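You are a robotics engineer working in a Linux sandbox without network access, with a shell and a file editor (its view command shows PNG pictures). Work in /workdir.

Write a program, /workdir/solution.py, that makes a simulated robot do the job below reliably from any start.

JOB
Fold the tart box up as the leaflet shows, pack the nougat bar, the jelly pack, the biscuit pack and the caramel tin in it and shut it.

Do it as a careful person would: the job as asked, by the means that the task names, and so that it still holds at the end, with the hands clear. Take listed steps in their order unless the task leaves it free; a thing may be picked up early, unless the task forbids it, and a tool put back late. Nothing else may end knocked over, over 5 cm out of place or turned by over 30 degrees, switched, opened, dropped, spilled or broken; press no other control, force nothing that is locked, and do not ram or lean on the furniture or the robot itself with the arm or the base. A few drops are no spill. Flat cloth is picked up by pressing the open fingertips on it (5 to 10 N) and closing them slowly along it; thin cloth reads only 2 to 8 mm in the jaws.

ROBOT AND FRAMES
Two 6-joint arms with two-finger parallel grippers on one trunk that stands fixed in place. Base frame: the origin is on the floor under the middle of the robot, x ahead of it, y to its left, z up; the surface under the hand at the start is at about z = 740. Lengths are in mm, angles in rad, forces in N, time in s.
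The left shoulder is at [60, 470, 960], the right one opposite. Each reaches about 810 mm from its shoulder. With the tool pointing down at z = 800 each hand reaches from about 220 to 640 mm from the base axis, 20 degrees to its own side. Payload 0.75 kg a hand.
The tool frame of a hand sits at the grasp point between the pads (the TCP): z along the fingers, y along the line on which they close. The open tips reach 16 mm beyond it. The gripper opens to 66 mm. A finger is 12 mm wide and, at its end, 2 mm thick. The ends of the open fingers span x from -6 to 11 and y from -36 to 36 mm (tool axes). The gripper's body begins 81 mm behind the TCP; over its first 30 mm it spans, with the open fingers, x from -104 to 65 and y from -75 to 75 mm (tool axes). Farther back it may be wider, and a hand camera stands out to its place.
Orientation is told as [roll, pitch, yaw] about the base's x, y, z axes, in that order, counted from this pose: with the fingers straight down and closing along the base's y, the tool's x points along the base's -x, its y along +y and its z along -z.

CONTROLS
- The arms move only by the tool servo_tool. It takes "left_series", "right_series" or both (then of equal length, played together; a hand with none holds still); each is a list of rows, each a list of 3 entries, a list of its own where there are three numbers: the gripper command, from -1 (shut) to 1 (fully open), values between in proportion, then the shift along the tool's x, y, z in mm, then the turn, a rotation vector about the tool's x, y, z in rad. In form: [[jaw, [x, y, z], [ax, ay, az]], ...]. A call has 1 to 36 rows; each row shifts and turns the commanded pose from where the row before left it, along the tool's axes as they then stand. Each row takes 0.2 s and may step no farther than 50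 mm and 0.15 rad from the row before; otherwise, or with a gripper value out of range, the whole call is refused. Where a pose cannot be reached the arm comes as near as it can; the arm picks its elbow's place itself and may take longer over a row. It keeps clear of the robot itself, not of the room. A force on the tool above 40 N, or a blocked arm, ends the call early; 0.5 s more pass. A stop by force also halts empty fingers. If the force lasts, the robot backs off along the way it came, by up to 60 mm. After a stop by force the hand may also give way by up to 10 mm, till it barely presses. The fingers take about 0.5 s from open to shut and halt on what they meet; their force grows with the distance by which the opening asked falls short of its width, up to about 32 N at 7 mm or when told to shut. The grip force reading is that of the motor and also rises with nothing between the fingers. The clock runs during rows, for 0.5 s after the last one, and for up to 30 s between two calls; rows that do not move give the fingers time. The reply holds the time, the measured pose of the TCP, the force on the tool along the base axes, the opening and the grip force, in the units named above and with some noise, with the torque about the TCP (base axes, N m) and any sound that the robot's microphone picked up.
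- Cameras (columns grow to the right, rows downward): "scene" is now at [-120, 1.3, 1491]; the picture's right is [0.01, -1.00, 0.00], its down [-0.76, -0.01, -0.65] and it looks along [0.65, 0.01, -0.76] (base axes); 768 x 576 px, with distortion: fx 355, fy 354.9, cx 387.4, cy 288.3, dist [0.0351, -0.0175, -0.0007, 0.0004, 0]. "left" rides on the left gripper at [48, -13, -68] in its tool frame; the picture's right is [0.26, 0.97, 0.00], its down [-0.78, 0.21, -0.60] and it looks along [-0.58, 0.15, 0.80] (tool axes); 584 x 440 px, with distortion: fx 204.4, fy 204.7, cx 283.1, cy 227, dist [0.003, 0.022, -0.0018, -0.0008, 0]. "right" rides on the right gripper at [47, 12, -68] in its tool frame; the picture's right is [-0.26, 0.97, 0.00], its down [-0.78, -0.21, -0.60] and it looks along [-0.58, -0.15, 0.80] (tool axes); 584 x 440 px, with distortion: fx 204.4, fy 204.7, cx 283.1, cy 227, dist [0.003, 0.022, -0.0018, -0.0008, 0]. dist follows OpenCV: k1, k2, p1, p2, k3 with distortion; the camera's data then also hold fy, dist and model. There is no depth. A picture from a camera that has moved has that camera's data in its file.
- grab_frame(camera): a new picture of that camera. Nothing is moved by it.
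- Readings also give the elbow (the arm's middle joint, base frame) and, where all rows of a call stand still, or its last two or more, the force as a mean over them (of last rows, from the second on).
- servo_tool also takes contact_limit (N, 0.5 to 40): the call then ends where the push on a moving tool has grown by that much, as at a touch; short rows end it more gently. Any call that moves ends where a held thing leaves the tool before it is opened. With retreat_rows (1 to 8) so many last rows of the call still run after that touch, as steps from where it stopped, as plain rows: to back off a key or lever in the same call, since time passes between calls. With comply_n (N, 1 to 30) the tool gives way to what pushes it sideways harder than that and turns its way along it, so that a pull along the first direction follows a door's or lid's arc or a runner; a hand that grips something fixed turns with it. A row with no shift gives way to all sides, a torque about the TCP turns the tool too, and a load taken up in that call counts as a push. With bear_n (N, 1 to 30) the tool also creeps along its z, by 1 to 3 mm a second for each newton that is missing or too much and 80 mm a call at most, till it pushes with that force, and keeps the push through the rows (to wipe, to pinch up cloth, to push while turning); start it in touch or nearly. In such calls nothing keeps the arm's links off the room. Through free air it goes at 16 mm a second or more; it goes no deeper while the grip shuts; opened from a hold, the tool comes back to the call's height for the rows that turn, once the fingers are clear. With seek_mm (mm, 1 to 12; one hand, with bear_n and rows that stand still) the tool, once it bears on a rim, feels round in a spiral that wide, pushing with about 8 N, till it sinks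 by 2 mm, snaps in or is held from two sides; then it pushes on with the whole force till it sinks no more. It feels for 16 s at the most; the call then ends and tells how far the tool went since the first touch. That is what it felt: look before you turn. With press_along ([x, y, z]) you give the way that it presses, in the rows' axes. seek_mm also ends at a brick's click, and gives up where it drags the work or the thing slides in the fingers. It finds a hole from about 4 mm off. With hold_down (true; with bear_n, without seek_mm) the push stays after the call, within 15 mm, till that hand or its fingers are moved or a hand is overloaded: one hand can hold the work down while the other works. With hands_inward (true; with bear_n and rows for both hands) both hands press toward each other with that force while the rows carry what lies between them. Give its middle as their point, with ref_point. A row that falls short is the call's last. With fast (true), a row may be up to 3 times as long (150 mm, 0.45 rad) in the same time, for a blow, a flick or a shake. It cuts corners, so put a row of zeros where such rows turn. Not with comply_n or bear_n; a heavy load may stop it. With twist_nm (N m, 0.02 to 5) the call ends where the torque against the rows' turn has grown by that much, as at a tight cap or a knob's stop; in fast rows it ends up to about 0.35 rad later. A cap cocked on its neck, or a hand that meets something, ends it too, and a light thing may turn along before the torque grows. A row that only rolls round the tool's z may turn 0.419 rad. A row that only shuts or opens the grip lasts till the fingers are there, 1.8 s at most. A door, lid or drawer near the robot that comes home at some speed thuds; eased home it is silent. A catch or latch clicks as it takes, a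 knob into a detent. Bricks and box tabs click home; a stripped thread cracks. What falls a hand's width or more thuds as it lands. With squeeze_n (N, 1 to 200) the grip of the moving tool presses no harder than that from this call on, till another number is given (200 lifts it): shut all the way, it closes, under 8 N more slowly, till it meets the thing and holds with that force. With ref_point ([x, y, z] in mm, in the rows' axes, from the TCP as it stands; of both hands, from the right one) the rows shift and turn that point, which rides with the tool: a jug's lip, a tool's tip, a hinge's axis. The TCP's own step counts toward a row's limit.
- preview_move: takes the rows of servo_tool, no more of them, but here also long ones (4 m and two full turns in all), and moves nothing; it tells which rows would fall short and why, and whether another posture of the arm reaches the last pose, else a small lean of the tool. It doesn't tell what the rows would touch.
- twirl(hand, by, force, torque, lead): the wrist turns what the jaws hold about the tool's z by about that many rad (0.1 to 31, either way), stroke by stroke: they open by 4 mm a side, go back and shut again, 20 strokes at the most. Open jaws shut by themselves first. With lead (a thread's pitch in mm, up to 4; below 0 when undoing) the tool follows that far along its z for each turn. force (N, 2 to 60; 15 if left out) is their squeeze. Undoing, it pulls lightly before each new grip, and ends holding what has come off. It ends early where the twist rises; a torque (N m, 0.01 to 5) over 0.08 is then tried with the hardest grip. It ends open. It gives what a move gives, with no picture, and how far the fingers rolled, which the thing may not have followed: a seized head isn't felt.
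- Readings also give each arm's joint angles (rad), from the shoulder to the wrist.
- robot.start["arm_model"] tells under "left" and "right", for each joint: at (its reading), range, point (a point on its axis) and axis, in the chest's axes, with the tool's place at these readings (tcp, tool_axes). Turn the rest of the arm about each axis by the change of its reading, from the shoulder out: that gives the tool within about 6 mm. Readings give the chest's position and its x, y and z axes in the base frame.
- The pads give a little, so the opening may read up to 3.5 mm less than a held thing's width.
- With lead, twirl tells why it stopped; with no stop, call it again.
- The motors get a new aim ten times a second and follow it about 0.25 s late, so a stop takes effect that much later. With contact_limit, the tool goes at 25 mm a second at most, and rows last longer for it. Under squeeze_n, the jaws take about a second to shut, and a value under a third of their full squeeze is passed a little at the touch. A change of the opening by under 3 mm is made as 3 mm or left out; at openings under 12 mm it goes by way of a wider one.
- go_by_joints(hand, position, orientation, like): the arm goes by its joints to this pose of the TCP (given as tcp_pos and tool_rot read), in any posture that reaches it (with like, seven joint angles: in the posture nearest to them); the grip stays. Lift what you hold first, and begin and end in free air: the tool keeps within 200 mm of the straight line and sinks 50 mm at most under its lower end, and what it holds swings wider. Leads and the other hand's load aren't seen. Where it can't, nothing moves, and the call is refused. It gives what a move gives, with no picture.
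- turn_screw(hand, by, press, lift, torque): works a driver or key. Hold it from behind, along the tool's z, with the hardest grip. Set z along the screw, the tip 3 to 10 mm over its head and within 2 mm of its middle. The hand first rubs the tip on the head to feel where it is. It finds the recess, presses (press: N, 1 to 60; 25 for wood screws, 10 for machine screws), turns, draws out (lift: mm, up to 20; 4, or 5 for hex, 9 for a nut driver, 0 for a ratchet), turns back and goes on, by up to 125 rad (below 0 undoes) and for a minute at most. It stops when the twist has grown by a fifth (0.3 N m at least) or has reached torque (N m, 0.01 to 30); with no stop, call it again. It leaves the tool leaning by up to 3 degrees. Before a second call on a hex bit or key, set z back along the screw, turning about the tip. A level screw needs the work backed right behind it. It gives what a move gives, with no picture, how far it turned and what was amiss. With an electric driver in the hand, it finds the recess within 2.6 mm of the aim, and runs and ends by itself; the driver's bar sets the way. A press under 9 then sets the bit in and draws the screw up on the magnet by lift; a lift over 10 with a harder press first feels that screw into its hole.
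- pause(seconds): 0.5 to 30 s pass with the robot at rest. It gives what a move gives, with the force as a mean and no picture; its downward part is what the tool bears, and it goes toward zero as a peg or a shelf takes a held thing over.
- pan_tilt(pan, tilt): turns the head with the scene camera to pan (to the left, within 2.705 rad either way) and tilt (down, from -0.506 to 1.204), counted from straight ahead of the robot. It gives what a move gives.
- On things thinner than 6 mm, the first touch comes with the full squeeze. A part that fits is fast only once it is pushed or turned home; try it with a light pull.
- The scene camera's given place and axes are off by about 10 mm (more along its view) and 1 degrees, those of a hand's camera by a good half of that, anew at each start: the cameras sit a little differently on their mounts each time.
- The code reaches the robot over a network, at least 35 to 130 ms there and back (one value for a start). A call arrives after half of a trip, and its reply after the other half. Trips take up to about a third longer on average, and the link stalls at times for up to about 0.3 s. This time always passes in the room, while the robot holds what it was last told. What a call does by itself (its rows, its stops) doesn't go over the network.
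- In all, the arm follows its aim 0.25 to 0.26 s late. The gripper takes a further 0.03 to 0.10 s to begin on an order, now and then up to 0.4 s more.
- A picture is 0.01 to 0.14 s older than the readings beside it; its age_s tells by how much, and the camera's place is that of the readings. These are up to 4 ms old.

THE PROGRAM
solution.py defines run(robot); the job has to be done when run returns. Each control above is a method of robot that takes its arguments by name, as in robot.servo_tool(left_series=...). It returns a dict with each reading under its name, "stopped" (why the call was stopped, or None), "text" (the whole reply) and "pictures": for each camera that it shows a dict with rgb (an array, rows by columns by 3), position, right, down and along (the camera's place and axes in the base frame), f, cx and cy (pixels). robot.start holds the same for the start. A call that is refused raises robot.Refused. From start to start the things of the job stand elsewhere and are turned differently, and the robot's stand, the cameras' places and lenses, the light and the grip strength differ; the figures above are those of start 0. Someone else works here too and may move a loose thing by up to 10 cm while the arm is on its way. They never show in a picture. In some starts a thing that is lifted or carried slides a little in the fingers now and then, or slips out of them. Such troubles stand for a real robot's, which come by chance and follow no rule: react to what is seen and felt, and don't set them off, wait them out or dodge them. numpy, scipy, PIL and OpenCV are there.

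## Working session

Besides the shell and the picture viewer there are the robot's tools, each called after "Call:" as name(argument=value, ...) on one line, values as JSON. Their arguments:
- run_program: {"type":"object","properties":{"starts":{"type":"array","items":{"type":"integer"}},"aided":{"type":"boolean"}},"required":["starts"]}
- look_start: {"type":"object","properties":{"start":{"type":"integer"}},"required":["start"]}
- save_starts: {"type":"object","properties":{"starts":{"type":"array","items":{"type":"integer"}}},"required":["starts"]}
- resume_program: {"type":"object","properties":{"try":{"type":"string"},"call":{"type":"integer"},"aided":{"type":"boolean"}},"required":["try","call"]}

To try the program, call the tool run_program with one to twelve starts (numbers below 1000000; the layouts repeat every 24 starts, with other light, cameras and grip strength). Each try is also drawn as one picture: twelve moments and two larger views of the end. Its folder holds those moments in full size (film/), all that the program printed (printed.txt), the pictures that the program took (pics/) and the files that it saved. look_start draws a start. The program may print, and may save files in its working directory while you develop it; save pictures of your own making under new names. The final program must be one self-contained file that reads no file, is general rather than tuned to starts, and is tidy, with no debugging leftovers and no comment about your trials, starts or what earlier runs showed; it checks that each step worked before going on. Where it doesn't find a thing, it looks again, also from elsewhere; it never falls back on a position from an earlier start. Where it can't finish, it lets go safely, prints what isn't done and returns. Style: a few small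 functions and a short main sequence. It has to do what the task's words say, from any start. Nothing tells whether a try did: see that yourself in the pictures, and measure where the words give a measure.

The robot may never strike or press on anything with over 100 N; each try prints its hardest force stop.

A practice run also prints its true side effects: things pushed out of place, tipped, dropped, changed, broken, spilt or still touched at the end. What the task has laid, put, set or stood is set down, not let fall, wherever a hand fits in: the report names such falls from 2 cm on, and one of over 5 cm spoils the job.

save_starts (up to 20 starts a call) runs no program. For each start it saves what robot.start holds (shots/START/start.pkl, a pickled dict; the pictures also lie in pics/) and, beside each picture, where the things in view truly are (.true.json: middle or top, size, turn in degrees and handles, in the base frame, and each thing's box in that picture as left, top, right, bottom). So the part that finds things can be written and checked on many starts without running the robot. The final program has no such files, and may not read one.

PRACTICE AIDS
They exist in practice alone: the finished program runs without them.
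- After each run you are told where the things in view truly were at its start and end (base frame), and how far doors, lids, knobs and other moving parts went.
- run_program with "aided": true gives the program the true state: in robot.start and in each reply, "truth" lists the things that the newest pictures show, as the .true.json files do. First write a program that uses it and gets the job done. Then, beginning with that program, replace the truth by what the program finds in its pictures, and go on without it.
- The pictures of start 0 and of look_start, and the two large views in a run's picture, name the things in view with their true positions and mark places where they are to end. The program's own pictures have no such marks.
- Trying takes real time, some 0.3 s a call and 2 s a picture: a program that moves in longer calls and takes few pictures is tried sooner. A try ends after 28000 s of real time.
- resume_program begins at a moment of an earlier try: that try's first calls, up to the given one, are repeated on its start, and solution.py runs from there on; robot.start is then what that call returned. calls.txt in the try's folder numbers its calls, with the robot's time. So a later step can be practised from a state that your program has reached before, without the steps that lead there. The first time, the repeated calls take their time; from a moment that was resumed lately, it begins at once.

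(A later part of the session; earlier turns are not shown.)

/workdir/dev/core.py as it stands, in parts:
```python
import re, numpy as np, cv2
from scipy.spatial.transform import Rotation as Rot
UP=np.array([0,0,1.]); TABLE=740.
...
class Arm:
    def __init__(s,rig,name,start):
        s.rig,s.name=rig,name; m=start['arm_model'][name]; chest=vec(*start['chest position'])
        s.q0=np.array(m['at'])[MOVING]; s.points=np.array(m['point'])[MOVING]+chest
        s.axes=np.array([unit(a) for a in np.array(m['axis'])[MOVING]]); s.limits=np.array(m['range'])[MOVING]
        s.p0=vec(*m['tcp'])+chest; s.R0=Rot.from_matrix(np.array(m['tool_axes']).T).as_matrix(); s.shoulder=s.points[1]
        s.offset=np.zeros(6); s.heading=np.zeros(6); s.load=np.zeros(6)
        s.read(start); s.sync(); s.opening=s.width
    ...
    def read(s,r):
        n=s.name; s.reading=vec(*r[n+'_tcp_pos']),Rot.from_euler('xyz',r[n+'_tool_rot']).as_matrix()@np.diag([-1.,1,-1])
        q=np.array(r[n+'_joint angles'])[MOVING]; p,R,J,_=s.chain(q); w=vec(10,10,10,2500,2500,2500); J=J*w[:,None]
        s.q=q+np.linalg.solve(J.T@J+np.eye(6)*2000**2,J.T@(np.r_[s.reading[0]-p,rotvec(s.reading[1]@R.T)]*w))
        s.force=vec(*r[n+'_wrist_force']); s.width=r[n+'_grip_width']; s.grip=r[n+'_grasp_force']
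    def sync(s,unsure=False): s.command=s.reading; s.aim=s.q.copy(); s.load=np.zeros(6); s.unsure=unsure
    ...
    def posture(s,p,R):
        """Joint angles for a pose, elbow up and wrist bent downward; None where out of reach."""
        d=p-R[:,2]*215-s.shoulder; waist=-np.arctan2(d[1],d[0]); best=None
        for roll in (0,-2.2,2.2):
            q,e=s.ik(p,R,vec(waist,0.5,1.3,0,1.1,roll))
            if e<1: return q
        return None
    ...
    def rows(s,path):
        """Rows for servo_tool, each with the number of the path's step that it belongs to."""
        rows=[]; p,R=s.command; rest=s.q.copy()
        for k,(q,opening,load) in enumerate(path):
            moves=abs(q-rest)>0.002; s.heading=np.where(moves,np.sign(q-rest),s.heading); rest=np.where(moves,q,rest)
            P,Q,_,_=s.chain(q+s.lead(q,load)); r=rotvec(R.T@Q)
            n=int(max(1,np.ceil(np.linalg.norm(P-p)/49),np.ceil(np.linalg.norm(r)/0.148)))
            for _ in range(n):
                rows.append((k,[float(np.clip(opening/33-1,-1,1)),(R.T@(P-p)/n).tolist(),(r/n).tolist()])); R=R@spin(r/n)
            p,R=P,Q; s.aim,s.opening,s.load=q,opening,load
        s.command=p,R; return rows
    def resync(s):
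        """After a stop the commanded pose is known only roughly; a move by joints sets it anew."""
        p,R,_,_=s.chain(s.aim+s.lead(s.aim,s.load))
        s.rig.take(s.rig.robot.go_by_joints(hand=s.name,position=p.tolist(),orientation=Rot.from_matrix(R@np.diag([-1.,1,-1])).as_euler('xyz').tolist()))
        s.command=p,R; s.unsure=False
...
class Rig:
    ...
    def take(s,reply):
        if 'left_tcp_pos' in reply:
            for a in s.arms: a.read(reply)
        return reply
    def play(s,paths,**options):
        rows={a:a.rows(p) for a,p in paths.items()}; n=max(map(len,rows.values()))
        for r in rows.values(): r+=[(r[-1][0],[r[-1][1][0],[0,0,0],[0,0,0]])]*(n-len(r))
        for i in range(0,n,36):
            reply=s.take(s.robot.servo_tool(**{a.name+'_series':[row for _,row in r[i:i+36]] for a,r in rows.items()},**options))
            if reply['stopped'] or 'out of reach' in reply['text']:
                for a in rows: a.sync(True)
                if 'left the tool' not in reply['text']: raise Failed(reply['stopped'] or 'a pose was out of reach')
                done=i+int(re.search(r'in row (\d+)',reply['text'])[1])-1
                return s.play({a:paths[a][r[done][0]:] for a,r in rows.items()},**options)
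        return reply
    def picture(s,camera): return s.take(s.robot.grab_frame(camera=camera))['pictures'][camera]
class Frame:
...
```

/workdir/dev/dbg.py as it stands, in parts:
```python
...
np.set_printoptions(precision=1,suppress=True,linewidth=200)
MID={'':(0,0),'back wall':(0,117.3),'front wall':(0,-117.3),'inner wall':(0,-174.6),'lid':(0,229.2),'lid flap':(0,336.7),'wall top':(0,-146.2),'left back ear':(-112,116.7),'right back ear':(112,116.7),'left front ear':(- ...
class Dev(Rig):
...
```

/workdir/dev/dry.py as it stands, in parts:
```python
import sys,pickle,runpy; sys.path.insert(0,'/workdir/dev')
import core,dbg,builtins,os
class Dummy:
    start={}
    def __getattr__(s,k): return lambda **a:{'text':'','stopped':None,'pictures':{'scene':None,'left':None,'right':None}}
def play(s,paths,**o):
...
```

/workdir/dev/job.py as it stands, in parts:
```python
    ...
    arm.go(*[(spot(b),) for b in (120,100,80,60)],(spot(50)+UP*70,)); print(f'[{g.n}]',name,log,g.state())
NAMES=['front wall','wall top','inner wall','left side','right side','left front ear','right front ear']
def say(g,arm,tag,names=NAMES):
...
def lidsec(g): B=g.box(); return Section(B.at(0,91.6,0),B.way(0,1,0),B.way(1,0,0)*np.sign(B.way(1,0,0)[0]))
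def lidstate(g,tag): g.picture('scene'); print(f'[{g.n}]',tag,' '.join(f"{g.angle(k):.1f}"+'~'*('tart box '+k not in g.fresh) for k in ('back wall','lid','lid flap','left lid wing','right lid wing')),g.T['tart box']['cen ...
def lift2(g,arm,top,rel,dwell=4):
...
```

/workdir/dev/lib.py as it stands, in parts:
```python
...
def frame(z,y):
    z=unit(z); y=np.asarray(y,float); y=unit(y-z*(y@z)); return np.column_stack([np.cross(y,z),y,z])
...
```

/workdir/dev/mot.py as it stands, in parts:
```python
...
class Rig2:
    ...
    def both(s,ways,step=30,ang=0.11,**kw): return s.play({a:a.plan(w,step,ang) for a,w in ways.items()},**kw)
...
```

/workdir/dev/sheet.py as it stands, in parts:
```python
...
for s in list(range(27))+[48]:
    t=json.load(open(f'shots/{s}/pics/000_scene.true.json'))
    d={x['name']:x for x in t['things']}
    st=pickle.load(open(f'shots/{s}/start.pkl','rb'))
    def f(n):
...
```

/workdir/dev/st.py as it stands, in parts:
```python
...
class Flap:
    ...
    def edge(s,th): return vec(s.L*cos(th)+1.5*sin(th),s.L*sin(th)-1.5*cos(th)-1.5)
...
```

```bash
mkdir -p /workdir/dev/src; cd /workdir/dev/src; cat > a_base.py <<'E'
"""Folds a tart box from its flat blank, packs four things in it and shuts it.

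Lengths are in mm, forces in N and angles in degrees; joint angles are in rad.
The box's own axes are X (across it, away from the robot), Y (from the front wall towards the lid) and Z (up).
"""
import re

import cv2
import numpy as np
from scipy.ndimage import map_coordinates
from scipy.spatial.transform import Rotation

TABLE = 740.
UP = np.array([0., 0., 1.])
LEVEL = np.array([1., 1., 0.])
NO_LOAD = np.zeros(6)


class Failed(Exception):
    """A move or a step did not work."""


def vec(*numbers):
    return np.array(numbers, float)


def unit(v):
    return v / np.linalg.norm(v, axis=-1, keepdims=True)


def cos(degrees):
    return np.cos(np.radians(degrees))


def sin(degrees):
    return np.sin(np.radians(degrees))


def spin(rotation_vector):
    return Rotation.from_rotvec(rotation_vector).as_matrix()


def turn_between(old, new):
    """Rotation vector, along the old axes, that turns them into the new ones."""
    return Rotation.from_matrix(old.T @ new).as_rotvec()


def attitude(along, across, housing):
    """Tool axes: fingers along one way, closing across another, the camera's housing towards the third."""
    z = unit(along)
    y = unit(across - z * (across @ z))
    x = np.cross(y, z)
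    return np.column_stack([x, y, z] if x @ housing < 0 else [-x, -y, z])


E
cat > b_arm.py <<'E'
# ---------------------------------------------------------------- the robot

TIP = vec(3.9, 0, 15.5)                          # between the fingertips, in the tool frame
WRIST = 215.                                     # from the fingertips back to the wrist's centre
MOVING = [0, 1, 3, 4, 5, 6]                      # the joints that an arm really has
STIFFNESS = vec(150, 265, 230, 40, 110, 40)      # N m per rad
DOWNWARD = np.diag([-1., 1., -1.])


class Arm:
    """A soft arm. Poses are those of the fingertips; a waypoint is (position, axes, opening, load)."""

    def __init__(self, rig, name, start):
        model, chest = start['arm_model'][name], vec(*start['chest position'])
        self.rig, self.name = rig, name
        self.model_joints = np.array(model['at'])[MOVING]
        self.model_pose = vec(*model['tcp']) + chest, Rotation.from_matrix(np.array(model['tool_axes']).T).as_matrix()
        self.pivots, self.axes = np.array(model['point'])[MOVING] + chest, unit(np.array(model['axis'])[MOVING])
        self.limits = np.array(model['range'])[MOVING].T + [[.02], [-.02]]
        self.shoulder = self.pivots[1]
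        self.side = np.sign(self.shoulder[1])
        self.errors = np.zeros(12)               # of the joint readings, then of the camera's place and axes
        self.heading = np.zeros(6)               # the way each joint moved last
        self.read(start)
        self.restart(unsure=False)
        self.opening = self.width
        (p, R), camera = self.reading, View(start['pictures'][name], self)
        self.mount = (camera.position - p) @ R, R.T @ camera.axes

    def chain(self, joints):
        """The TCP's position and axes, its Jacobian and the joints' pivots."""
        R, shift, pivots, axes = np.eye(3), np.zeros(3), [], []
        for axis, pivot, turn in zip(self.axes, self.pivots, spin(self.axes * (joints - self.model_joints)[:, None])):
            pivots.append(R @ pivot + shift)
            axes.append(R @ axis)
            shift, R = shift + R @ (pivot - turn @ pivot), R @ turn
        p, pivots, axes = R @ self.model_pose[0] + shift, np.array(pivots), np.array(axes)
        return p, R @ self.model_pose[1], np.vstack([np.cross(axes, p - pivots).T, axes.T]), pivots

    def read(self, reply):
        """Takes over a reply's readings; the tool's pose refines the coarser joint angles."""
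        self.reading = (vec(*reply[self.name + '_tcp_pos']),
                        Rotation.from_euler('xyz', reply[self.name + '_tool_rot']).as_matrix() @ DOWNWARD)
        self.width, self.grip = reply[self.name + '_grip_width'], reply[self.name + '_grasp_force']
        joints, weight = np.array(reply[self.name + '_joint angles'])[MOVING], np.repeat([10., 2500.], 3)
        p, R, J, _ = self.chain(joints)
        J, miss = J * weight[:, None], np.r_[self.reading[0] - p, R @ turn_between(R, self.reading[1])] * weight
        self.joints = joints + np.linalg.solve(J.T @ J + np.eye(6) * 2000 ** 2, J.T @ miss)

    def restart(self, unsure):
        self.command, self.aim, self.load, self.unsure = self.reading, self.joints.copy(), NO_LOAD, unsure

    def tips(self, joints):
        p, R, _, _ = self.chain(joints + self.errors[:6])
        return p + R @ TIP, R

    @property
    def pose(self):
        return self.tips(self.joints)

    @property
    def goal(self):
        return self.tips(self.aim)

    def camera(self, view=None):
        """The hand camera's true place and axes, for a view or else in the tool frame."""
        p, R = self.chain(view.joints + self.errors[:6])[:2] if view else (np.zeros(3), np.eye(3))
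        return p + R @ (self.mount[0] + self.errors[6:9]), R @ spin(self.errors[9:]) @ self.mount[1]

    def solve(self, p, R, joints):
        """Joint readings for a pose, searched from the given ones; None where it is out of reach."""
        weight = np.repeat([1., 200.], 3)
        for _ in range(80):
            now, axes, J, _ = self.chain(joints + self.errors[:6])
            J, miss = J * weight[:, None], np.r_[p - R @ TIP - now, axes @ turn_between(axes, R)] * weight
            if abs(miss).max() < .02:
                break
            step = np.linalg.solve(J.T @ J + 4 * np.eye(6), J.T @ miss)
            joints = np.clip(joints + step * min(1, .3 / abs(step).max()), *self.limits)
        return joints if np.linalg.norm(miss) < 2 else None

    def posture(self, p, R):
        """Joint readings for a pose with the elbow up and the wrist bent downward."""
        x, y, _ = p - R[:, 2] * WRIST - self.shoulder
        for roll in (0, -2.2, 2.2):
            joints = self.solve(p, R, vec(-np.arctan2(y, x), .5, 1.3, 0, 1.1, roll))
            if joints is not None:
                return joints
        raise Failed(f'the {self.name} hand cannot reach {np.round(p)}')

    def lead(self, joints, load):
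        """How far the command has to lie beyond these joint angles, for friction, sag and the load on the tips."""
        p, R, J, pivots = self.chain(joints)

        def lever(joint, point):
            return -np.cross(J[3:, joint], point - pivots[joint])[2] / 500

        upper = vec(lever(1, pivots[2]), lever(1, pivots[4]), lever(1, p))
        lower = vec(lever(2, pivots[4]), lever(2, p))
        sag = vec(-.6, upper @ (6.2, 23.4, 2.2) - 16.6, lower @ (-33.4, 6.3) + 11.5,
                  23 * lever(3, p) + 1.6, 8 * lever(4, p) + 3, -2)
        friction = vec(2.7, 10.5 + 4.4 * upper.sum(), np.clip(15 - 6.7 * lower.sum(), 5, 10), 3.3, 3.9, 3.4)
        wrench = np.r_[load[:3], load[3:] + np.cross(R @ TIP, load[:3])]
        return (friction * self.heading - sag + J.T @ wrench / STIFFNESS) / 1000

    def line(self, waypoints, step=30, angle=6):
        """A path of (joints, opening, load) along straight lines; what a waypoint leaves out stays as it is."""
        (p, R), joints, opening, load, path = self.goal, self.aim, self.opening, self.load, []
        for waypoint in waypoints:
            P, Q, opening, new_load = [old if new is None else new
                                       for old, new in zip((p, R, opening, load), (*waypoint, None, None, None, None))]
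            new_load, turn = np.r_[new_load, np.zeros(6 - len(new_load))], turn_between(R, Q)
            sizes = np.linalg.norm([(P - p) / step, np.degrees(turn) / angle, (new_load - load)[:3] / 5], axis=1)
            for part in np.linspace(0, 1, int(max(sizes) - 1e-3) + 2)[1:]:
                joints = self.solve(p + (P - p) * part, R @ spin(turn * part), joints)
                if joints is None:
                    raise Failed(f'the {self.name} hand cannot reach {np.round(P)}')
                path.append((joints, opening, load + (new_load - load) * part))
            p, R, load = P, Q, new_load
        return path

    def swing(self, p, R, opening):
        """A path by the joints through free air, which sinks no lower than its ends."""
        end, floor, path = self.posture(p, R), min(p[2], self.goal[0][2]), []
        count = int(max(abs(end - self.aim) / vec(.07, .07, .08, .12, .12, .13))) + 2
        for joints in np.linspace(self.aim, end, count)[1:]:
            now, axes = self.tips(joints)
            lifted = self.solve(vec(*now[:2], floor), axes, joints) if now[2] < floor - 3 else None
            path.append((joints if lifted is None else lifted, opening, NO_LOAD))
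        return path

    def rows(self, path):
        """The rows for servo_tool, each with the number of the path's step that it belongs to."""
        (p, R), resting, rows = self.command, self.joints, []
        for number, (joints, opening, load) in enumerate(path):
            moves = abs(joints - resting) > .002
            self.heading = np.where(moves, np.sign(joints - resting), self.heading)
            resting = np.where(moves, joints, resting)
            P, Q, _, _ = self.chain(joints + self.lead(joints, load))
            turn, jaw = turn_between(R, Q), float(np.clip(opening / 33 - 1, -1, 1))
            count = int(max(np.linalg.norm(P - p) / 49, np.linalg.norm(turn) / .148)) + 1
            for _ in range(count):
                rows.append((number, [jaw, ((P - p) @ R / count).tolist(), (turn / count).tolist()]))
                R = R @ spin(turn / count)
            p, R, self.aim, self.opening, self.load = P, Q, joints, opening, load
        self.command = p, R
        return rows

    def go(self, *waypoints, step=30, angle=6, **options):
        self.rig.play({self: self.line(waypoints, step, angle)}, **options)

    def rise(self, height=90):
        p = self.goal[0]
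        if p[2] < TABLE + height - 5:
            self.go((None, None, None, NO_LOAD), (vec(*p[:2], TABLE + height),))

    def travel(self, p, R, opening, height=90):
        """Rises, then swings to a pose above p."""
        self.rise(height)
        if self.unsure:                          # after a stop, only a move by joints sets the command exactly
            self.command = self.chain(self.aim + self.lead(self.aim, NO_LOAD))[:2]
            angles = Rotation.from_matrix(self.command[1] @ DOWNWARD).as_euler('xyz')
            self.rig.call('go_by_joints', hand=self.name, position=self.command[0].tolist(), orientation=angles.tolist())
            self.unsure = False
        self.rig.play({self: self.swing(vec(*p[:2], max(p[2], TABLE + height)), R, opening)})

    def pointer(self, p, lean=0, away=None):
        """Axes for poking at p: the wrist leans 'away' or to the shoulder, at least as far as the reach asks."""
        home = (self.shoulder - p) * LEVEL
        away = unit(home) if away is None else away
        while np.linalg.norm(home - away * WRIST * sin(lean)) > 555 and (lean < 47 or away @ unit(home) < .999):
            lean, away = (lean + 1, away) if lean < 47 else (lean, unit(away + unit(home) * .04))
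        return attitude(-away * sin(lean) - UP * cos(lean), np.cross(UP, away), UP - away)

    def park(self):
        p = vec(290, self.side * 560, 930)
        self.travel(p, self.pointer(p), 66, height=130)


class Head:
    """The scene camera, with the errors of its given place and axes."""
    name, joints = 'scene', None

    def __init__(self):
        self.errors = np.zeros(6)

    def camera(self, view):
        return view.given[0] + self.errors[:3], spin(self.errors[3:]) @ view.given[1]


class Rig:
    """The robot's two arms and its head."""

    def __init__(self, robot):
        self.robot, self.head, self.clicks = robot, Head(), 0
        self.arms = Arm(self, 'left', robot.start), Arm(self, 'right', robot.start)

    def call(self, control, **arguments):
        try:
            reply = getattr(self.robot, control)(**arguments)
        except self.robot.Refused as refusal:
            raise Failed(f'{control} was refused: {refusal}')
        if 'left_tcp_pos' in reply:
            for arm in self.arms:
                arm.read(reply)
        self.clicks += sum(line.count('click') for line in reply['text'].splitlines() if 'heard' in line)
        return reply

    def play(self, paths, **options):
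        """Runs a path for one arm or for both."""
        rows = {arm: arm.rows(path) for arm, path in paths.items()}
        length = max(map(len, rows.values()))
        for series in rows.values():
            number, (jaw, _, _) = series[-1]
            series += [(number, [jaw, [0, 0, 0], [0, 0, 0]])] * (length - len(series))
        for first in range(0, length, 36):
            reply = self.call('servo_tool', **options, **{
                arm.name + '_series': [row for _, row in series[first:first + 36]] for arm, series in rows.items()})
            if reply['stopped'] or 'out of reach' in reply['text']:
                for arm in rows:
                    arm.restart(unsure=True)
                if 'left the tool' not in reply['text']:
                    raise Failed(reply['stopped'] or 'a pose was out of reach')
                reached = first + int(re.search(r'in row (\d+)', reply['text'])[1]) - 1
                return self.play({arm: paths[arm][rows[arm][reached][0]:] for arm in rows}, **options)

    def wait(self, seconds):
        self.call('pause', seconds=seconds)

    def view(self, owner):
        """A new picture from the head or from a hand."""
        return View(self.call('grab_frame', camera=owner.name)['pictures'][owner.name], owner).placed()


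E
cat > c_see.py <<'E'
# ---------------------------------------------------------------- seeing

class View:
    """A picture with the camera that took it."""

    def __init__(self, picture, owner):
        self.owner, self.joints = owner, owner.joints
        self.given = vec(*picture['position']), np.column_stack([picture[k] for k in ('right', 'down', 'along')])
        self.position, self.axes = self.given
        self.focal, self.centre = vec(picture['f'], picture['fy']), vec(picture['cx'], picture['cy'])
        self.dist = vec(*picture['dist'])
        self.rgb = cv2.GaussianBlur(picture['rgb'].astype(np.float32), (0, 0), .7)

    def placed(self):
        self.position, self.axes = self.owner.camera(self)
        return self

    def project(self, points):
        x, y, z = np.moveaxis((points - self.position) @ self.axes, -1, 0)
        x, y, (k1, k2, p1, p2, _) = x / np.maximum(z, 1), y / np.maximum(z, 1), self.dist
        r = np.minimum(x * x + y * y, 6)
        radial = 1 + k1 * r + k2 * r * r
        return np.stack([x * radial + 2 * p1 * x * y + p2 * (r + 2 * x * x),
                         y * radial + 2 * p2 * x * y + p1 * (r + 2 * y * y)], -1) * self.focal + self.centre

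    def colours(self, pixels):
        """Red, green and blue at these pixels; black outside the picture."""
        return np.array([map_coordinates(self.rgb[..., k], np.moveaxis(pixels, -1, 0)[::-1], order=1) for k in range(3)])

    def edges(self, pixels, normals, reach, strength):
        """Searches along each normal for the sharpest edge; strength rates it from the colours before and after."""
        steps = np.arange(-reach - 3, reach + 3.1, .5)
        colours = self.colours(pixels[:, None] + steps[:, None] * normals[:, None])
        score = strength(colours[..., :-12], colours[..., 4:-8], colours[..., 8:-4], colours[..., 12:])
        best = np.clip(score.argmax(1), 1, score.shape[1] - 2)
        low, peak, high = (score[np.arange(len(best)), best + k] for k in (-1, 0, 1))
        shift = steps[best + 6] + np.clip(.25 * (low - high) / np.minimum(low - 2 * peak + high, -1e-6), -.25, .25)
        return (peak > 12) & (np.minimum(low, high) > 0), pixels + shift[:, None] * normals


def warmth(colours):
    """Above zero for card, below zero for the table, about zero for the robot and the leaflet."""
    return (colours[0] - colours[2]) / (colours.sum(0) + 40)


def card_to_table(inside, before, after, outside):
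    return (before[0] - before[2] - after[0] + after[2]) * (warmth(inside) > .08) * (warmth(outside) < -.025)


def dark_to_bright(inside, before, after, outside):
    return (after - before).mean(0) * (inside.mean(0) < 90)


def ground(x_range, y_range, cell, height):
    """A grid of points above the table."""
    return np.stack(np.broadcast_arrays(np.arange(*x_range, cell)[:, None], np.arange(*y_range, cell), TABLE + height), -1)


def normals_of(view, points, tangents, outward):
    """The points' pixels, and the picture's direction across each edge that leads outward."""
    pixels = view.project(points)
    normals = (view.project(points + tangents) - pixels)[:, ::-1] * (1, -1) + 1e-9
    return pixels, unit(normals) * np.sign(((view.project(points + outward) - pixels) * normals).sum(1))[:, None]


def adjust(terms, unknowns, tolerance):
    """Robust least squares, in place. A term is (the arrays it depends on, its misses in pixels);
    an unknown is (array, expected values, their spreads). Returns the misses."""
    for _ in range(2):
        misses = [term() for _, term in terms]
        columns = []
        for array, _, spreads in unknowns:
            for k, spread in enumerate(spreads):
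                array[k] += spread * 1e-3
                columns.append(np.concatenate([
                    (term() - miss) * 1e3 if spread and any(array is used for used in uses) else miss * 0
                    for (uses, term), miss in zip(terms, misses)]))
                array[k] -= spread * 1e-3
        J, miss = np.array(columns), np.concatenate(misses)
        weighted = J / (1 + (miss / tolerance) ** 2) / 9
        off = np.concatenate([(array - expected) / np.maximum(spreads, 1e-9) for array, expected, spreads in unknowns])
        step = np.linalg.solve(weighted @ J.T + np.eye(len(J)), weighted @ miss + off)
        for array, _, spreads in unknowns:
            array -= step[:len(array)] * spreads
            step = step[len(array):]
    return miss


E
cat > d_card.py <<'E'
# ---------------------------------------------------------------- the box

def both_halves(*corners):
    return [*corners, *[(-x, y) for x, y in corners[::-1]]]


def blank():
    """Each panel of the flat blank: its parent, a point of its crease, the way out from there, and its corners."""
    panels = {
        'base': (None, (0, 0), (0, 1), both_halves((86.5, -91.6), (86.5, 91.6))),
        'front wall': ('base', (0, -91.6), (0, -1), both_halves((86.5, -142.5), (86.5, -91.6))),
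        'wall top': ('front wall', (0, -142.5), (0, -1), both_halves((82.8, -149.5), (82.8, -142.5))),
        'inner wall': ('wall top', (0, -149.5), (0, -1), both_halves((82.8, -199.7), (82.8, -149.5))),
        'tabs': ('inner wall', (0, -199.7), (0, -1), both_halves((60, -202.3), (60, -199.7))),
        'back wall': ('base', (0, 91.6), (0, 1), both_halves((86.5, 91.6), (86.5, 142.6))),
        'lid': ('back wall', (0, 142.6), (0, 1), both_halves((82, 142.6), (82, 315.8))),
        'flap': ('lid', (0, 315.8), (0, 1), both_halves((77.5, 315.8), (65.3, 358.6)))}
    for where, s in (('near', -1), ('far', 1)):
        for name, parent, crease, out, corners in (
                ('side', 'base', (86.5, -55), (1, 0), [(86.5, -88.2), (138, -88.2), (138, 88.2), (86.5, 88.2)]),
                ('front ear', where + ' side', (112, -88.2), (0, -1),
                 [(88, -149), (125, -149), (136.2, -131), (136.2, -88.2), (88, -88.2)]),
                ('back ear', where + ' side', (112, 88.2), (0, 1),
                 [(88, 88.2), (136.2, 88.2), (136.2, 128), (125, 146.5), (88, 146.5)]),
                ('wing', 'lid', (82, 245), (1, 0),
                 [(82, 149), (99, 154.3), (113, 171.5), (125.3, 198), (125.3, 293.4), (82, 308.5)])):
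            panels[f'{where} {name}'] = (parent, (crease[0] * s, crease[1]), (out[0] * s, out[1]),
                                         [(x * s, y) for x, y in corners[::s]])
    return panels


PANELS = blank()
NAMES = list(PANELS)
THICKNESS = 3.


def slab(corners):
    """A panel's faces as rows of (normal, distance), and points along its edges as rows of (point, tangent)."""
    corners = np.c_[corners, np.zeros(len(corners))]
    faces, points = [vec(0, 0, 1, THICKNESS), vec(0, 0, -1, 0)], []
    for a, b in zip(corners, np.roll(corners, -1, 0)):
        length, tangent = np.linalg.norm(b - a), unit(b - a)
        faces.append(np.r_[np.cross(tangent, UP), np.cross(tangent, UP) @ a])
        for along in np.linspace(3, length - 3, int(length / 6) * (length > 12)):
            points += [np.r_[a + tangent * along + UP * z, tangent] for z in (.5, THICKNESS - .3)]
    return np.array(faces), np.array(points)


FACES, POINTS = zip(*(slab(corners) for *_, corners in PANELS.values()))
OWNERS = np.repeat(np.arange(len(NAMES)), [len(points) for points in POINTS])
POINTS = np.vstack(POINTS)


class Box:
    """Where the box lies (x, y of its base's middle, and the direction of its Y) and how far each crease is folded."""

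    def __init__(self, pose):
        self.pose, self.angles = vec(*pose), np.zeros(len(NAMES))

    def __getitem__(self, panel):
        return self.angles[NAMES.index(panel)]

    def __setitem__(self, panel, angle):
        self.angles[NAMES.index(panel)] = angle

    @property
    def axes(self):
        y = vec(cos(self.pose[2]), sin(self.pose[2]), 0)
        return np.column_stack([np.cross(y, UP) * np.sign(y[1]), y, UP])

    def way(self, x, y, z=0):
        return self.axes @ vec(x, y, z)

    def at(self, x, y, z=0):
        return vec(*self.pose[:2], TABLE) + self.way(x, y, z)

    def local(self, points):
        return (points - self.at(0, 0)) @ self.axes

    def placements(self):
        """For each panel the matrix and the shift that take it from the flat blank to its place."""
        creases = np.array([(*crease, THICKNESS / 2, out[1], -out[0], 0) for _, crease, out, _ in PANELS.values()])
        turns, placed = spin(creases[:, 3:] * np.radians(self.angles)[:, None]), {None: (self.axes, self.at(0, 0))}
        for name, pivot, turn in zip(NAMES, creases[:, :3], turns):
            R, shift = placed[PANELS[name][0]]
            placed[name] = R @ turn, shift + R @ (pivot - turn @ pivot)
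        return [np.array([placed[name][k] for name in NAMES]) for k in (0, 1)]

    def points(self, chosen):
        """Those of the points on the panels' edges, and their tangents."""
        R, shift = (each[OWNERS[chosen]] for each in self.placements())
        return (R @ POINTS[chosen, :3, None])[..., 0] + shift, (R @ POINTS[chosen, 3:, None])[..., 0]

    def depths(self, origin, rays):
        """For each panel, how far along the rays they meet it; infinite for a miss."""
        depths = []
        for faces, R, shift in zip(FACES, *self.placements()):
            slope = faces[:, :3] @ R.T @ rays.T + 1e-12
            meet = (faces[:, 3] - faces[:, :3] @ R.T @ (origin - shift))[:, None] / slope
            enter, leave = np.where(slope < 0, meet, 0).max(0), np.where(slope > 0, meet, np.inf).min(0)
            depths.append(np.where(enter < leave, enter, np.inf))
        return np.array(depths)

    def outline_term(self, view, reach):
        """Finds the box's outline against the table near where it is expected, as a term for adjust."""
        points, tangents = self.points(slice(None))
        rays = points - view.placed().position
        across = unit(np.cross(rays, tangents))
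        free = {k: np.isinf(self.depths(view.position, rays + across * k)).all(0) for k in (-6, -.3, .3, 6)}
        sign = 1. * (free[.3] & free[6]) - (free[-.3] & free[-6])
        chosen = np.flatnonzero(sign)
        pixels, normals = normals_of(view, points[chosen], tangents[chosen], (across * sign[:, None])[chosen])
        found, targets = view.edges(pixels, normals, reach, card_to_table)
        chosen, targets, normals = chosen[found], targets[found], normals[found]
        return ((self.pose, self.angles, view.owner.errors),
                lambda: ((view.placed().project(self.points(chosen)[0]) - targets) * normals).sum(1))


def find_blank(view):
    """The flat blank, by matching its shape to the picture as seen from above."""
    cell, half, grid = 5, 84, ground((-200, 1050), (-750, 750), 5, 2)
    warm = warmth(view.colours(view.project(grid)))
    seen, best = (warm > .08).astype(np.float32) - (warm < -.025), (0, None)
    for heading in range(2, 360, 4):
        box, shape = Box((0, 0, heading)), np.zeros((2 * half + 1,) * 2, np.float32)
        for *_, corners in PANELS.values():
            cv2.fillPoly(shape, [np.round([box.way(x, y)[1::-1] / cell + half for x, y in corners]).astype(np.int32)], 1)
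        around = cv2.dilate(shape, np.ones((11, 11))) - shape
        score = cv2.matchTemplate(seen, shape / shape.sum() - around / around.sum(), cv2.TM_CCORR)
        row, column = np.unravel_index(score.argmax(), score.shape)
        if score.max() > best[0]:
            best = score.max(), Box((*grid[row + half, column + half, :2], heading))
    return best[1] if best[0] > 1.1 else None


E
cat > e_cal.py <<'E'
# ---------------------------------------------------------------- calibration

# Edges of a finger as the hand's camera sees them: two points each, y counted from the pad, and the way outward.
FINGER = (((9.2, 2.9, 12.8), (12.7, 10.8, -4.8), (0, 1, 0)), ((6.8, 0, 15), (1, 0, 15), (0, 0, 1)),
          ((-1.3, 0, 12.8), (-4, 0, -4.8), (-1, 0, 0)))
# Where a hand looks on the blank (X, Y from its own end), from how far, its yaw, and its lean forward and inward.
GLANCES = ((0, 170, 170, -45, 0, 0), (-100, 40, 130, 0, 0, 30), (100, 50, 110, -90, 30, 0), (-90, 60, 70, -90, -15, 10),
           (90, 30, 70, 20, 25, 0), (100, 200, 80, -60, 25, 30), (-100, 190, 60, -120, 0, 25), (0, 10, 60, 0, 0, -20),
           (90, 330, 110, -30, 35, 25), (-100, 330, 80, -90, 0, 38), (-60, 10, 55, -20, 0, 35), (110, 70, 55, -90, 40, 10))


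def finger_term(arm, views, reach):
    """The open fingers' outline in a hand's pictures, which ties the camera to the fingertips."""
    view = views[0].copy_with(np.percentile([view.rgb for view in views], 80, axis=0))
    edges = [(np.linspace(a, b, 8) + (0, arm.width / 2, 0), unit(vec(*b) - a), vec(*out)) for a, b, out in FINGER]
    points, tangents, outward = (np.vstack([np.broadcast_to(edge[k], (8, 3)) * (1, s, 1) for edge in edges for s in (-1, 1)])
                                 for k in range(3))
    view.position, view.axes = arm.camera()
    pixels, normals = normals_of(view, points, tangents, outward)
    found, targets = view.edges(pixels, normals, reach, dark_to_bright)

    def misses():
        view.position, view.axes = arm.camera()
        return 3 * ((view.project(points) - targets) * normals).sum(1)[found]
    return (arm.errors,), misses


def glance_round(rig, box, arm, glances, height):
    """Pictures of the flat blank from a hand in various postures."""
    views, end = [], np.sign(box.way(0, 1)[1]) * arm.side
    for x, y, distance, yaw, forward, inward in glances:
        along = unit(vec(np.tan(np.radians(forward)), -arm.side * np.tan(np.radians(inward)), -1))
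        housing = vec(cos(yaw), arm.side * sin(yaw), 0)
        p = box.at(x, 78 + end * (280 - y)) - along * distance
        p[0] = np.clip(p[0], 300 + 2 * max(forward, 0), 500)
        try:
            arm.travel(p, attitude(along, np.cross(along, housing), housing), 66, height)
            views.append(rig.view(arm))
        except Failed:
            continue
    return views


def calibrate(rig, box, glances, height, reaches):
    """Fits the errors of the joint readings and of all cameras, and the blank's pose, to pictures of the blank."""
    views = {}
    for arm in rig.arms:
        views[arm] = glance_round(rig, box, arm, glances, height)
        arm.park()
        if len(views[arm]) < 4:
            raise Failed(f'the {arm.name} hand could not look at the blank')
    return fit_errors(rig, box, views, rig.view(rig.head), reaches)


def fit_errors(rig, box, views, scene, reaches):
    unknowns = [(arm.errors, 0, np.repeat([.02, .05, 4, .008], 3)) for arm in rig.arms]
    unknowns += [(rig.head.errors, 0, np.repeat([10, .015], 3)), (box.pose, box.pose.copy(), vec(30, 30, 4))]
    for reach in reaches:
        terms = [box.outline_term(view, reach) for arm in rig.arms for view in views[arm]]
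        terms += [finger_term(arm, views[arm], min(reach, 25)) for arm in rig.arms]
        misses = adjust(terms + [box.outline_term(scene, max(2, reach / 6))], unknowns, max(.7, reach / 5))
    if len(misses) < 300 or np.median(abs(misses)) > 1:
        raise Failed('the pictures of the blank do not agree')
    return misses


E
python3 - <<'E'
import re
s=open('c_see.py').read()
s=s.replace('''    def project(self, points):''','''    def copy_with(self, rgb):
        other = copy.copy(self)
        other.rgb = rgb
        return other

    def project(self, points):''')
open('c_see.py','w').write(s)
s=open('a_base.py').read().replace('import re\n','import copy\nimport re\n'); open('a_base.py','w').write(s)
E
cat > ../mk.sh <<'E'
#!/bin/sh
cat /workdir/dev/src/[a-z]_*.py > /workdir/dev/main.py
E
chmod +x ../mk.sh; ../mk.sh; cd /workdir; cat > /tmp/t.py <<'E'
import sys,pickle,json,time; sys.path.insert(0,'/workdir/dev')
from main import *
np.set_printoptions(precision=1,suppress=True,linewidth=200)
for s in range(24):
    D=pickle.load(open(f'shots/{s}/start.pkl','rb')); T=json.load(open(f'shots/{s}/pics/000_scene.true.json'))['things'][0]
    h=Head(); v=View(D['pictures']['scene'],h); t=time.time(); b=find_blank(v)
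    if b is None: print(s,None); continue
    p0=b.pose.copy()
    for reach in (6,3,2): m=adjust([b.outline_term(v,reach)],[(h.errors,0,np.repeat([10,.015],3)),(b.pose,p0,vec(30,30,4))],.7)
    print(s,b.pose[:2]-T['centre'][:2],round((b.pose[2]-90-T['yaw']+180)%360-180,1),b.pose-p0,len(m),'%.2f'%np.median(abs(m)),'%.1fs'%(time.time()-t),end=' | ' if s%2==0 else '\n')
E
python3 /tmp/t.py
```

```text
0 [  7.5 -20.4] -1.2 [15.5  9.6 -1.2] 218 0.16 0.4s | 1 [-2.7  5.2] 1.0 [0.3 0.2 1. ] 51 0.05 0.4s
2 None
3 [-4.3  9.1] -0.1 [-15.3  -2.9  -1.1] 234 0.11 0.4s
4 [21.8 -3.9] 0.4 [-14.2  -1.9   1.4] 228 0.12 0.3s | 5 [ -8.7 -43.7] -1.1 [5.3 2.3 0.9] 89 0.26 0.4s
6 [-4.2  8. ] 0.2 [-5.2 -6.  -0.8] 241 0.14 0.4s | 7 None
8 [1.8 9.1] 0.5 [-2.2 -0.9 -0.5] 65 0.23 0.4s | 9 [-2.4 -3.5] 0.7 [-5.4  6.5 -1.3] 170 0.16 0.4s
10 [1.7 2.1] 0.3 [-17.3   4.1  -1.7] 238 0.16 0.4s | 11 [ 21.9 -11.7] -0.7 [  5.9 -10.7   1.3] 205 0.21 0.4s
12 [-1.7  6.5] 0.0 [2.3 1.5 0. ] 168 0.11 0.3s | 13 [13.1 15. ] 0.5 [ 7.1 -5.   0.5] 151 0.15 0.4s
14 [14.3 -4.5] 0.4 [12.3 -0.5 -1.6] 189 0.10 0.3s | 15 [ 1.1 22.8] 2.2 [-7.9 -2.2 -0.8] 262 0.14 0.4s
16 None
17 [-25.   -5.1] 0.9 [-14.   -0.1   0.9] 109 0.11 0.3s
18 [-8.1 -7.2] -1.9 [12.9 -6.2  0.1] 221 0.19 0.3s | 19 [ 1.3 -8.8] -0.2 [-23.7  -2.8  -1.2] 191 0.13 0.3s
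20 [-8.1  0.7] 0.6 [ 1.9  2.7 -0.4] 194 0.16 0.3s | 21 [2.9 3.4] 0.1 [ 1.9  4.4 -1.9] 247 0.11 0.3s
22 [4.2 4.6] 0.1 [-12.8  -4.4  -0.9] 204 0.11 0.3s | 23 [ 3.1 11.2] 1.4 [ 7.1 -0.8  1.4] 225 0.14 0.3s
```

```bash
cd /workdir; cat > /tmp/t.py <<'E'
import sys,pickle,json,time; sys.path.insert(0,'/workdir/dev')
from main import *
np.set_printoptions(precision=0,suppress=True,linewidth=200)
rows=[]
for s in list(range(27))+[48]:
    D=pickle.load(open(f'shots/{s}/start.pkl','rb')); T=json.load(open(f'shots/{s}/pics/000_scene.true.json'))['things'][0]
    b=Box((*T['centre'][:2],T['yaw']+90)); out=[]
    for cam in ('scene','left','right'):
        v=View(D['pictures'][cam],Head())
        card=np.array([b.at(x,y) for x in np.linspace(-60,60,9) for y in np.linspace(-120,270,20)])
        tab=np.array([b.at(x,y) for x in np.linspace(0,150,9) for y in (-260,-250,-240,410,420)])
        r=[]
        for P in (card,tab):
            c=v.colours(v.project(P)); c=c[:,c.sum(0)>150]
            r.append(np.median(c,1) if c.shape[1]>8 else np.full(3,np.nan))
        rows.append(np.r_[s,cam=='scene',r[0],r[1]])
R=np.array(rows); R=R[~np.isnan(R).any(1)]
np.set_printoptions(precision=3)
for nm,w in (('R-B',(1,0,-1)),('R-G',(1,-1,0)),('2R-G-B /2',(1,-.5,-.5)),('R-.7G-.3B',(1,-.7,-.3))):
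    c=R[:,2:5]@w/(R[:,2:5].sum(1)+40); t=R[:,5:]@w/(R[:,5:].sum(1)+40)
    print(nm,np.percentile(c,[0,5,50,95,100]),np.percentile(t,[0,5,50,95,100]),np.percentile(R[:,2:5]@w-R[:,5:]@w,[0,50]))
print(R[np.argsort(R[:,5:]@(1,-.7,-.3))[-5:]]); print(R[np.argsort(R[:,2:5]@(1,-.7,-.3))[:4]])
E
python3 /tmp/t.py
```

```text
R-B [0.063 0.085 0.126 0.155 0.19 ] [-0.147 -0.108 -0.068 -0.014  0.102] [ 0.594 95.007]
R-G [0.013 0.033 0.053 0.073 0.097] [-0.123 -0.09  -0.071 -0.038  0.087] [-6.136 57.956]
2R-G-B /2 [0.04  0.062 0.089 0.114 0.143] [-0.135 -0.096 -0.069 -0.028  0.094] [-0.709 76.95 ]
R-.7G-.3B [0.031 0.051 0.074 0.097 0.125] [-0.13  -0.093 -0.07  -0.032  0.091] [-1.23  68.808]
[[  1.      1.    248.981 216.245 171.166 107.174 123.93  117.548]
 [  8.      1.    226.146 188.386 147.072 135.484 150.783 139.473]
 [  7.      0.    220.518 167.566 117.188 125.295 125.321 104.633]
 [ 17.      0.    253.876 240.67  207.267 250.178 234.959 204.163]
 [ 11.      0.    184.829 159.223 121.347 131.697  99.954  94.362]]
[[ 15.      0.    185.694 178.699 142.488  90.003 142.135 152.593]
 [ 17.      0.    253.876 240.67  207.267 250.178 234.959 204.163]
 [ 12.      0.    211.386 192.307 158.54  103.645 139.322 142.644]
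 [ 26.      0.    181.697 163.818 125.295  98.922 134.802 136.427]]
```

```bash
cd /workdir/dev/src; python3 - <<'E'
def sub(f,a,b):
    s=open(f).read(); assert s.count(a)==1,(f,a,s.count(a)); open(f,'w').write(s.replace(a,b))
sub('c_see.py','''        return np.array([map_coordinates(self.rgb[..., k], np.moveaxis(pixels, -1, 0)[::-1], order=1) for k in range(3)])''',
'''        places = np.moveaxis(pixels, -1, 0)[::-1]
        return np.array([map_coordinates(self.rgb[..., k], places, order=1) * self.owner.gains[k] for k in range(3)])''')
sub('c_see.py','''    return (colours[0] - colours[2]) / (colours.sum(0) + 40)
''','''    return (colours[0] - .7 * colours[1] - .3 * colours[2]) / (colours.sum(0) + 40)


def balance(views):
    """Takes a camera's colour cast out, so that the table has its true teal."""
    colours = np.hstack([view.colours(view.project(ground((330, 600), (-600, 600), 8, 0).reshape(-1, 3))) for view in views])
    colours = colours[:, colours.sum(0) > 150]
    table = np.median(colours[:, warmth(colours) < np.percentile(warmth(colours), 35)], 1)
    views[0].owner.gains *= vec(.275, .365, .36) * table.sum() / table
''')
sub('c_see.py','(warmth(inside) > .08) * (warmth(outside) < -.025)','(warmth(inside) > .03) * (warmth(outside) < -.04)')
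sub('d_card.py','(warm > .08).astype(np.float32) - (warm < -.025)','(warm > .03).astype(np.float32) - (warm < -.04)')
sub('b_arm.py','''        self.heading = np.zeros(6)  ''','''        self.gains = np.ones(3)                  # of the camera's colours
        self.heading = np.zeros(6)  ''')
sub('b_arm.py','''        self.errors = np.zeros(6)
''','''        self.errors, self.gains = np.zeros(6), np.ones(3)
''')
sub('e_cal.py','''could not look at the blank')
''','''could not look at the blank')
        balance(views[arm])
''')
E
../mk.sh; cd /workdir; cat > /tmp/t.py <<'E'
import sys,pickle,json,time; sys.path.insert(0,'/workdir/dev')
from main import *
np.set_printoptions(precision=1,suppress=True,linewidth=200)
for s in range(24):
    D=pickle.load(open(f'shots/{s}/start.pkl','rb')); T=json.load(open(f'shots/{s}/pics/000_scene.true.json'))['things'][0]
    h=Head(); v=View(D['pictures']['scene'],h); balance([v]); b=find_blank(v)
    if b is None: print(s,None); continue
    p0=b.pose.copy()
    for reach in (6,3,2): m=adjust([b.outline_term(v,reach)],[(h.errors,0,np.repeat([10,.015],3)),(b.pose,p0,vec(30,30,4))],.7)
    w=warmth(v.colours(v.project(np.array([b.at(x,y) for x in (-50,0,50) for y in range(-60,250,20)]))))
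    print(s,np.round(b.pose[:2]-T['centre'][:2]),round((b.pose[2]-90-T['yaw']+180)%360-180,1),len(m),'%.2f w%.3f'%(np.median(abs(m)),np.median(w)),end=' | ' if s%4!=3 else '\n')
E
python3 /tmp/t.py
```

```text
0 [  8. -19.] -1.1 219 0.15 w0.059 | 1 None
2 None
3 [-3.  9.] -0.1 251 0.11 w0.078
4 [22. -4.] 0.4 222 0.10 w0.084 | 5 [ -3. -39.] -1.1 246 0.21 w0.041 | 6 [-4.  8.] 0.2 251 0.15 w0.048 | 7 None
8 [-2.  7.] 0.7 141 0.15 w0.036 | 9 [-3. -3.] 0.7 216 0.14 w0.060 | 10 [2. 2.] 0.3 240 0.16 w0.076 | 11 [ 21. -11.] -0.8 228 0.21 w0.070
12 [-2.  7.] -0.0 206 0.10 w0.053 | 13 [13. 14.] 0.5 270 0.15 w0.065 | 14 [13. -5.] 0.4 223 0.12 w0.060 | 15 [ 1. 23.] 2.2 268 0.14 w0.074
16 [25. 12.] -0.4 104 0.18 w0.033 | 17 None
18 [-8. -7.] -1.9 212 0.19 w0.078 | 19 [ 0. -9.] -0.2 220 0.14 w0.070
20 [-8.  1.] 0.6 224 0.17 w0.070 | 21 [3. 4.] 0.1 231 0.10 w0.079 | 22 [5. 6.] 0.1 195 0.11 w0.076 | 23 [ 4. 12.] 1.4 231 0.14 w0.073
```

```bash
cd /workdir/dev/src; cat > ../ed.py <<'E'
def sub(f,a,b):
    f='/workdir/dev/src/'+f; s=open(f).read(); assert s.count(a)==1,(f,a,s.count(a)); open(f,'w').write(s.replace(a,b))
def cut(f,a,b,new):
    f='/workdir/dev/src/'+f; s=open(f).read(); i=s.index(a); j=s.index(b,i+1) if b else len(s); open(f,'w').write(s[:i]+new+s[j:])
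E
python3 - <<'E'
import sys; sys.path.insert(0,'..'); from ed import *
sub('c_see.py','(warmth(inside) > .03) * (warmth(outside) < -.04)','is_card(inside) * is_table(outside)')
sub('c_see.py','''def balance(''','''def is_card(colours):
    return (warmth(colours) > -.01) & (colours[0] - colours[2] > .045 * (colours.sum(0) + 40))


def is_table(colours):
    return (warmth(colours) < -.045) & (colours[0] < colours[2])


def balance(''')
sub('c_see.py','Above zero for card, below zero for the table, about zero for the robot and the leaflet.','How much red outweighs green and blue.')
sub('d_card.py','''    warm = warmth(view.colours(view.project(grid)))
    seen, best = (warm > .03).astype(np.float32) - (warm < -.04), (0, None)''','''    colours = view.colours(view.project(grid))
    seen, best = is_card(colours).astype(np.float32) - is_table(colours), (0, None)''')
E
../mk.sh; cd /workdir; python3 /tmp/t.py
```

```text
0 [  8. -20.] -1.1 210 0.15 w0.059 | 1 [-5.  4.] 1.2 171 0.13 w0.025 | 2 None
3 [-3. 10.] -0.1 241 0.11 w0.078
4 [22. -4.] 0.4 219 0.11 w0.084 | 5 [ -3. -38.] -1.2 264 0.20 w0.041 | 6 [-4.  8.] 0.2 246 0.15 w0.048 | 7 [-11.  -8.] -0.9 134 0.25 w0.017
8 [-3.  7.] 0.7 239 0.16 w0.036 | 9 [-3. -3.] 0.7 209 0.14 w0.060 | 10 [2. 2.] 0.3 230 0.17 w0.076 | 11 [ 21. -11.] -0.8 223 0.21 w0.070
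12 [-2.  7.] -0.0 203 0.10 w0.053 | 13 [13. 14.] 0.5 265 0.15 w0.065 | 14 [13. -4.] 0.4 220 0.12 w0.060 | 15 [ 1. 23.] 2.2 265 0.14 w0.074
16 [25. 12.] -0.4 168 0.16 w0.033 | 17 [-26.  -5.] 0.9 173 0.11 w0.028 | 18 [-8. -7.] -1.9 206 0.19 w0.078 | 19 [ 0. -9.] -0.2 216 0.14 w0.070
20 [-8.  1.] 0.6 222 0.18 w0.070 | 21 [3. 4.] 0.1 219 0.09 w0.079 | 22 [5. 6.] 0.1 189 0.10 w0.076 | 23 [ 4. 12.] 1.4 227 0.14 w0.073
```

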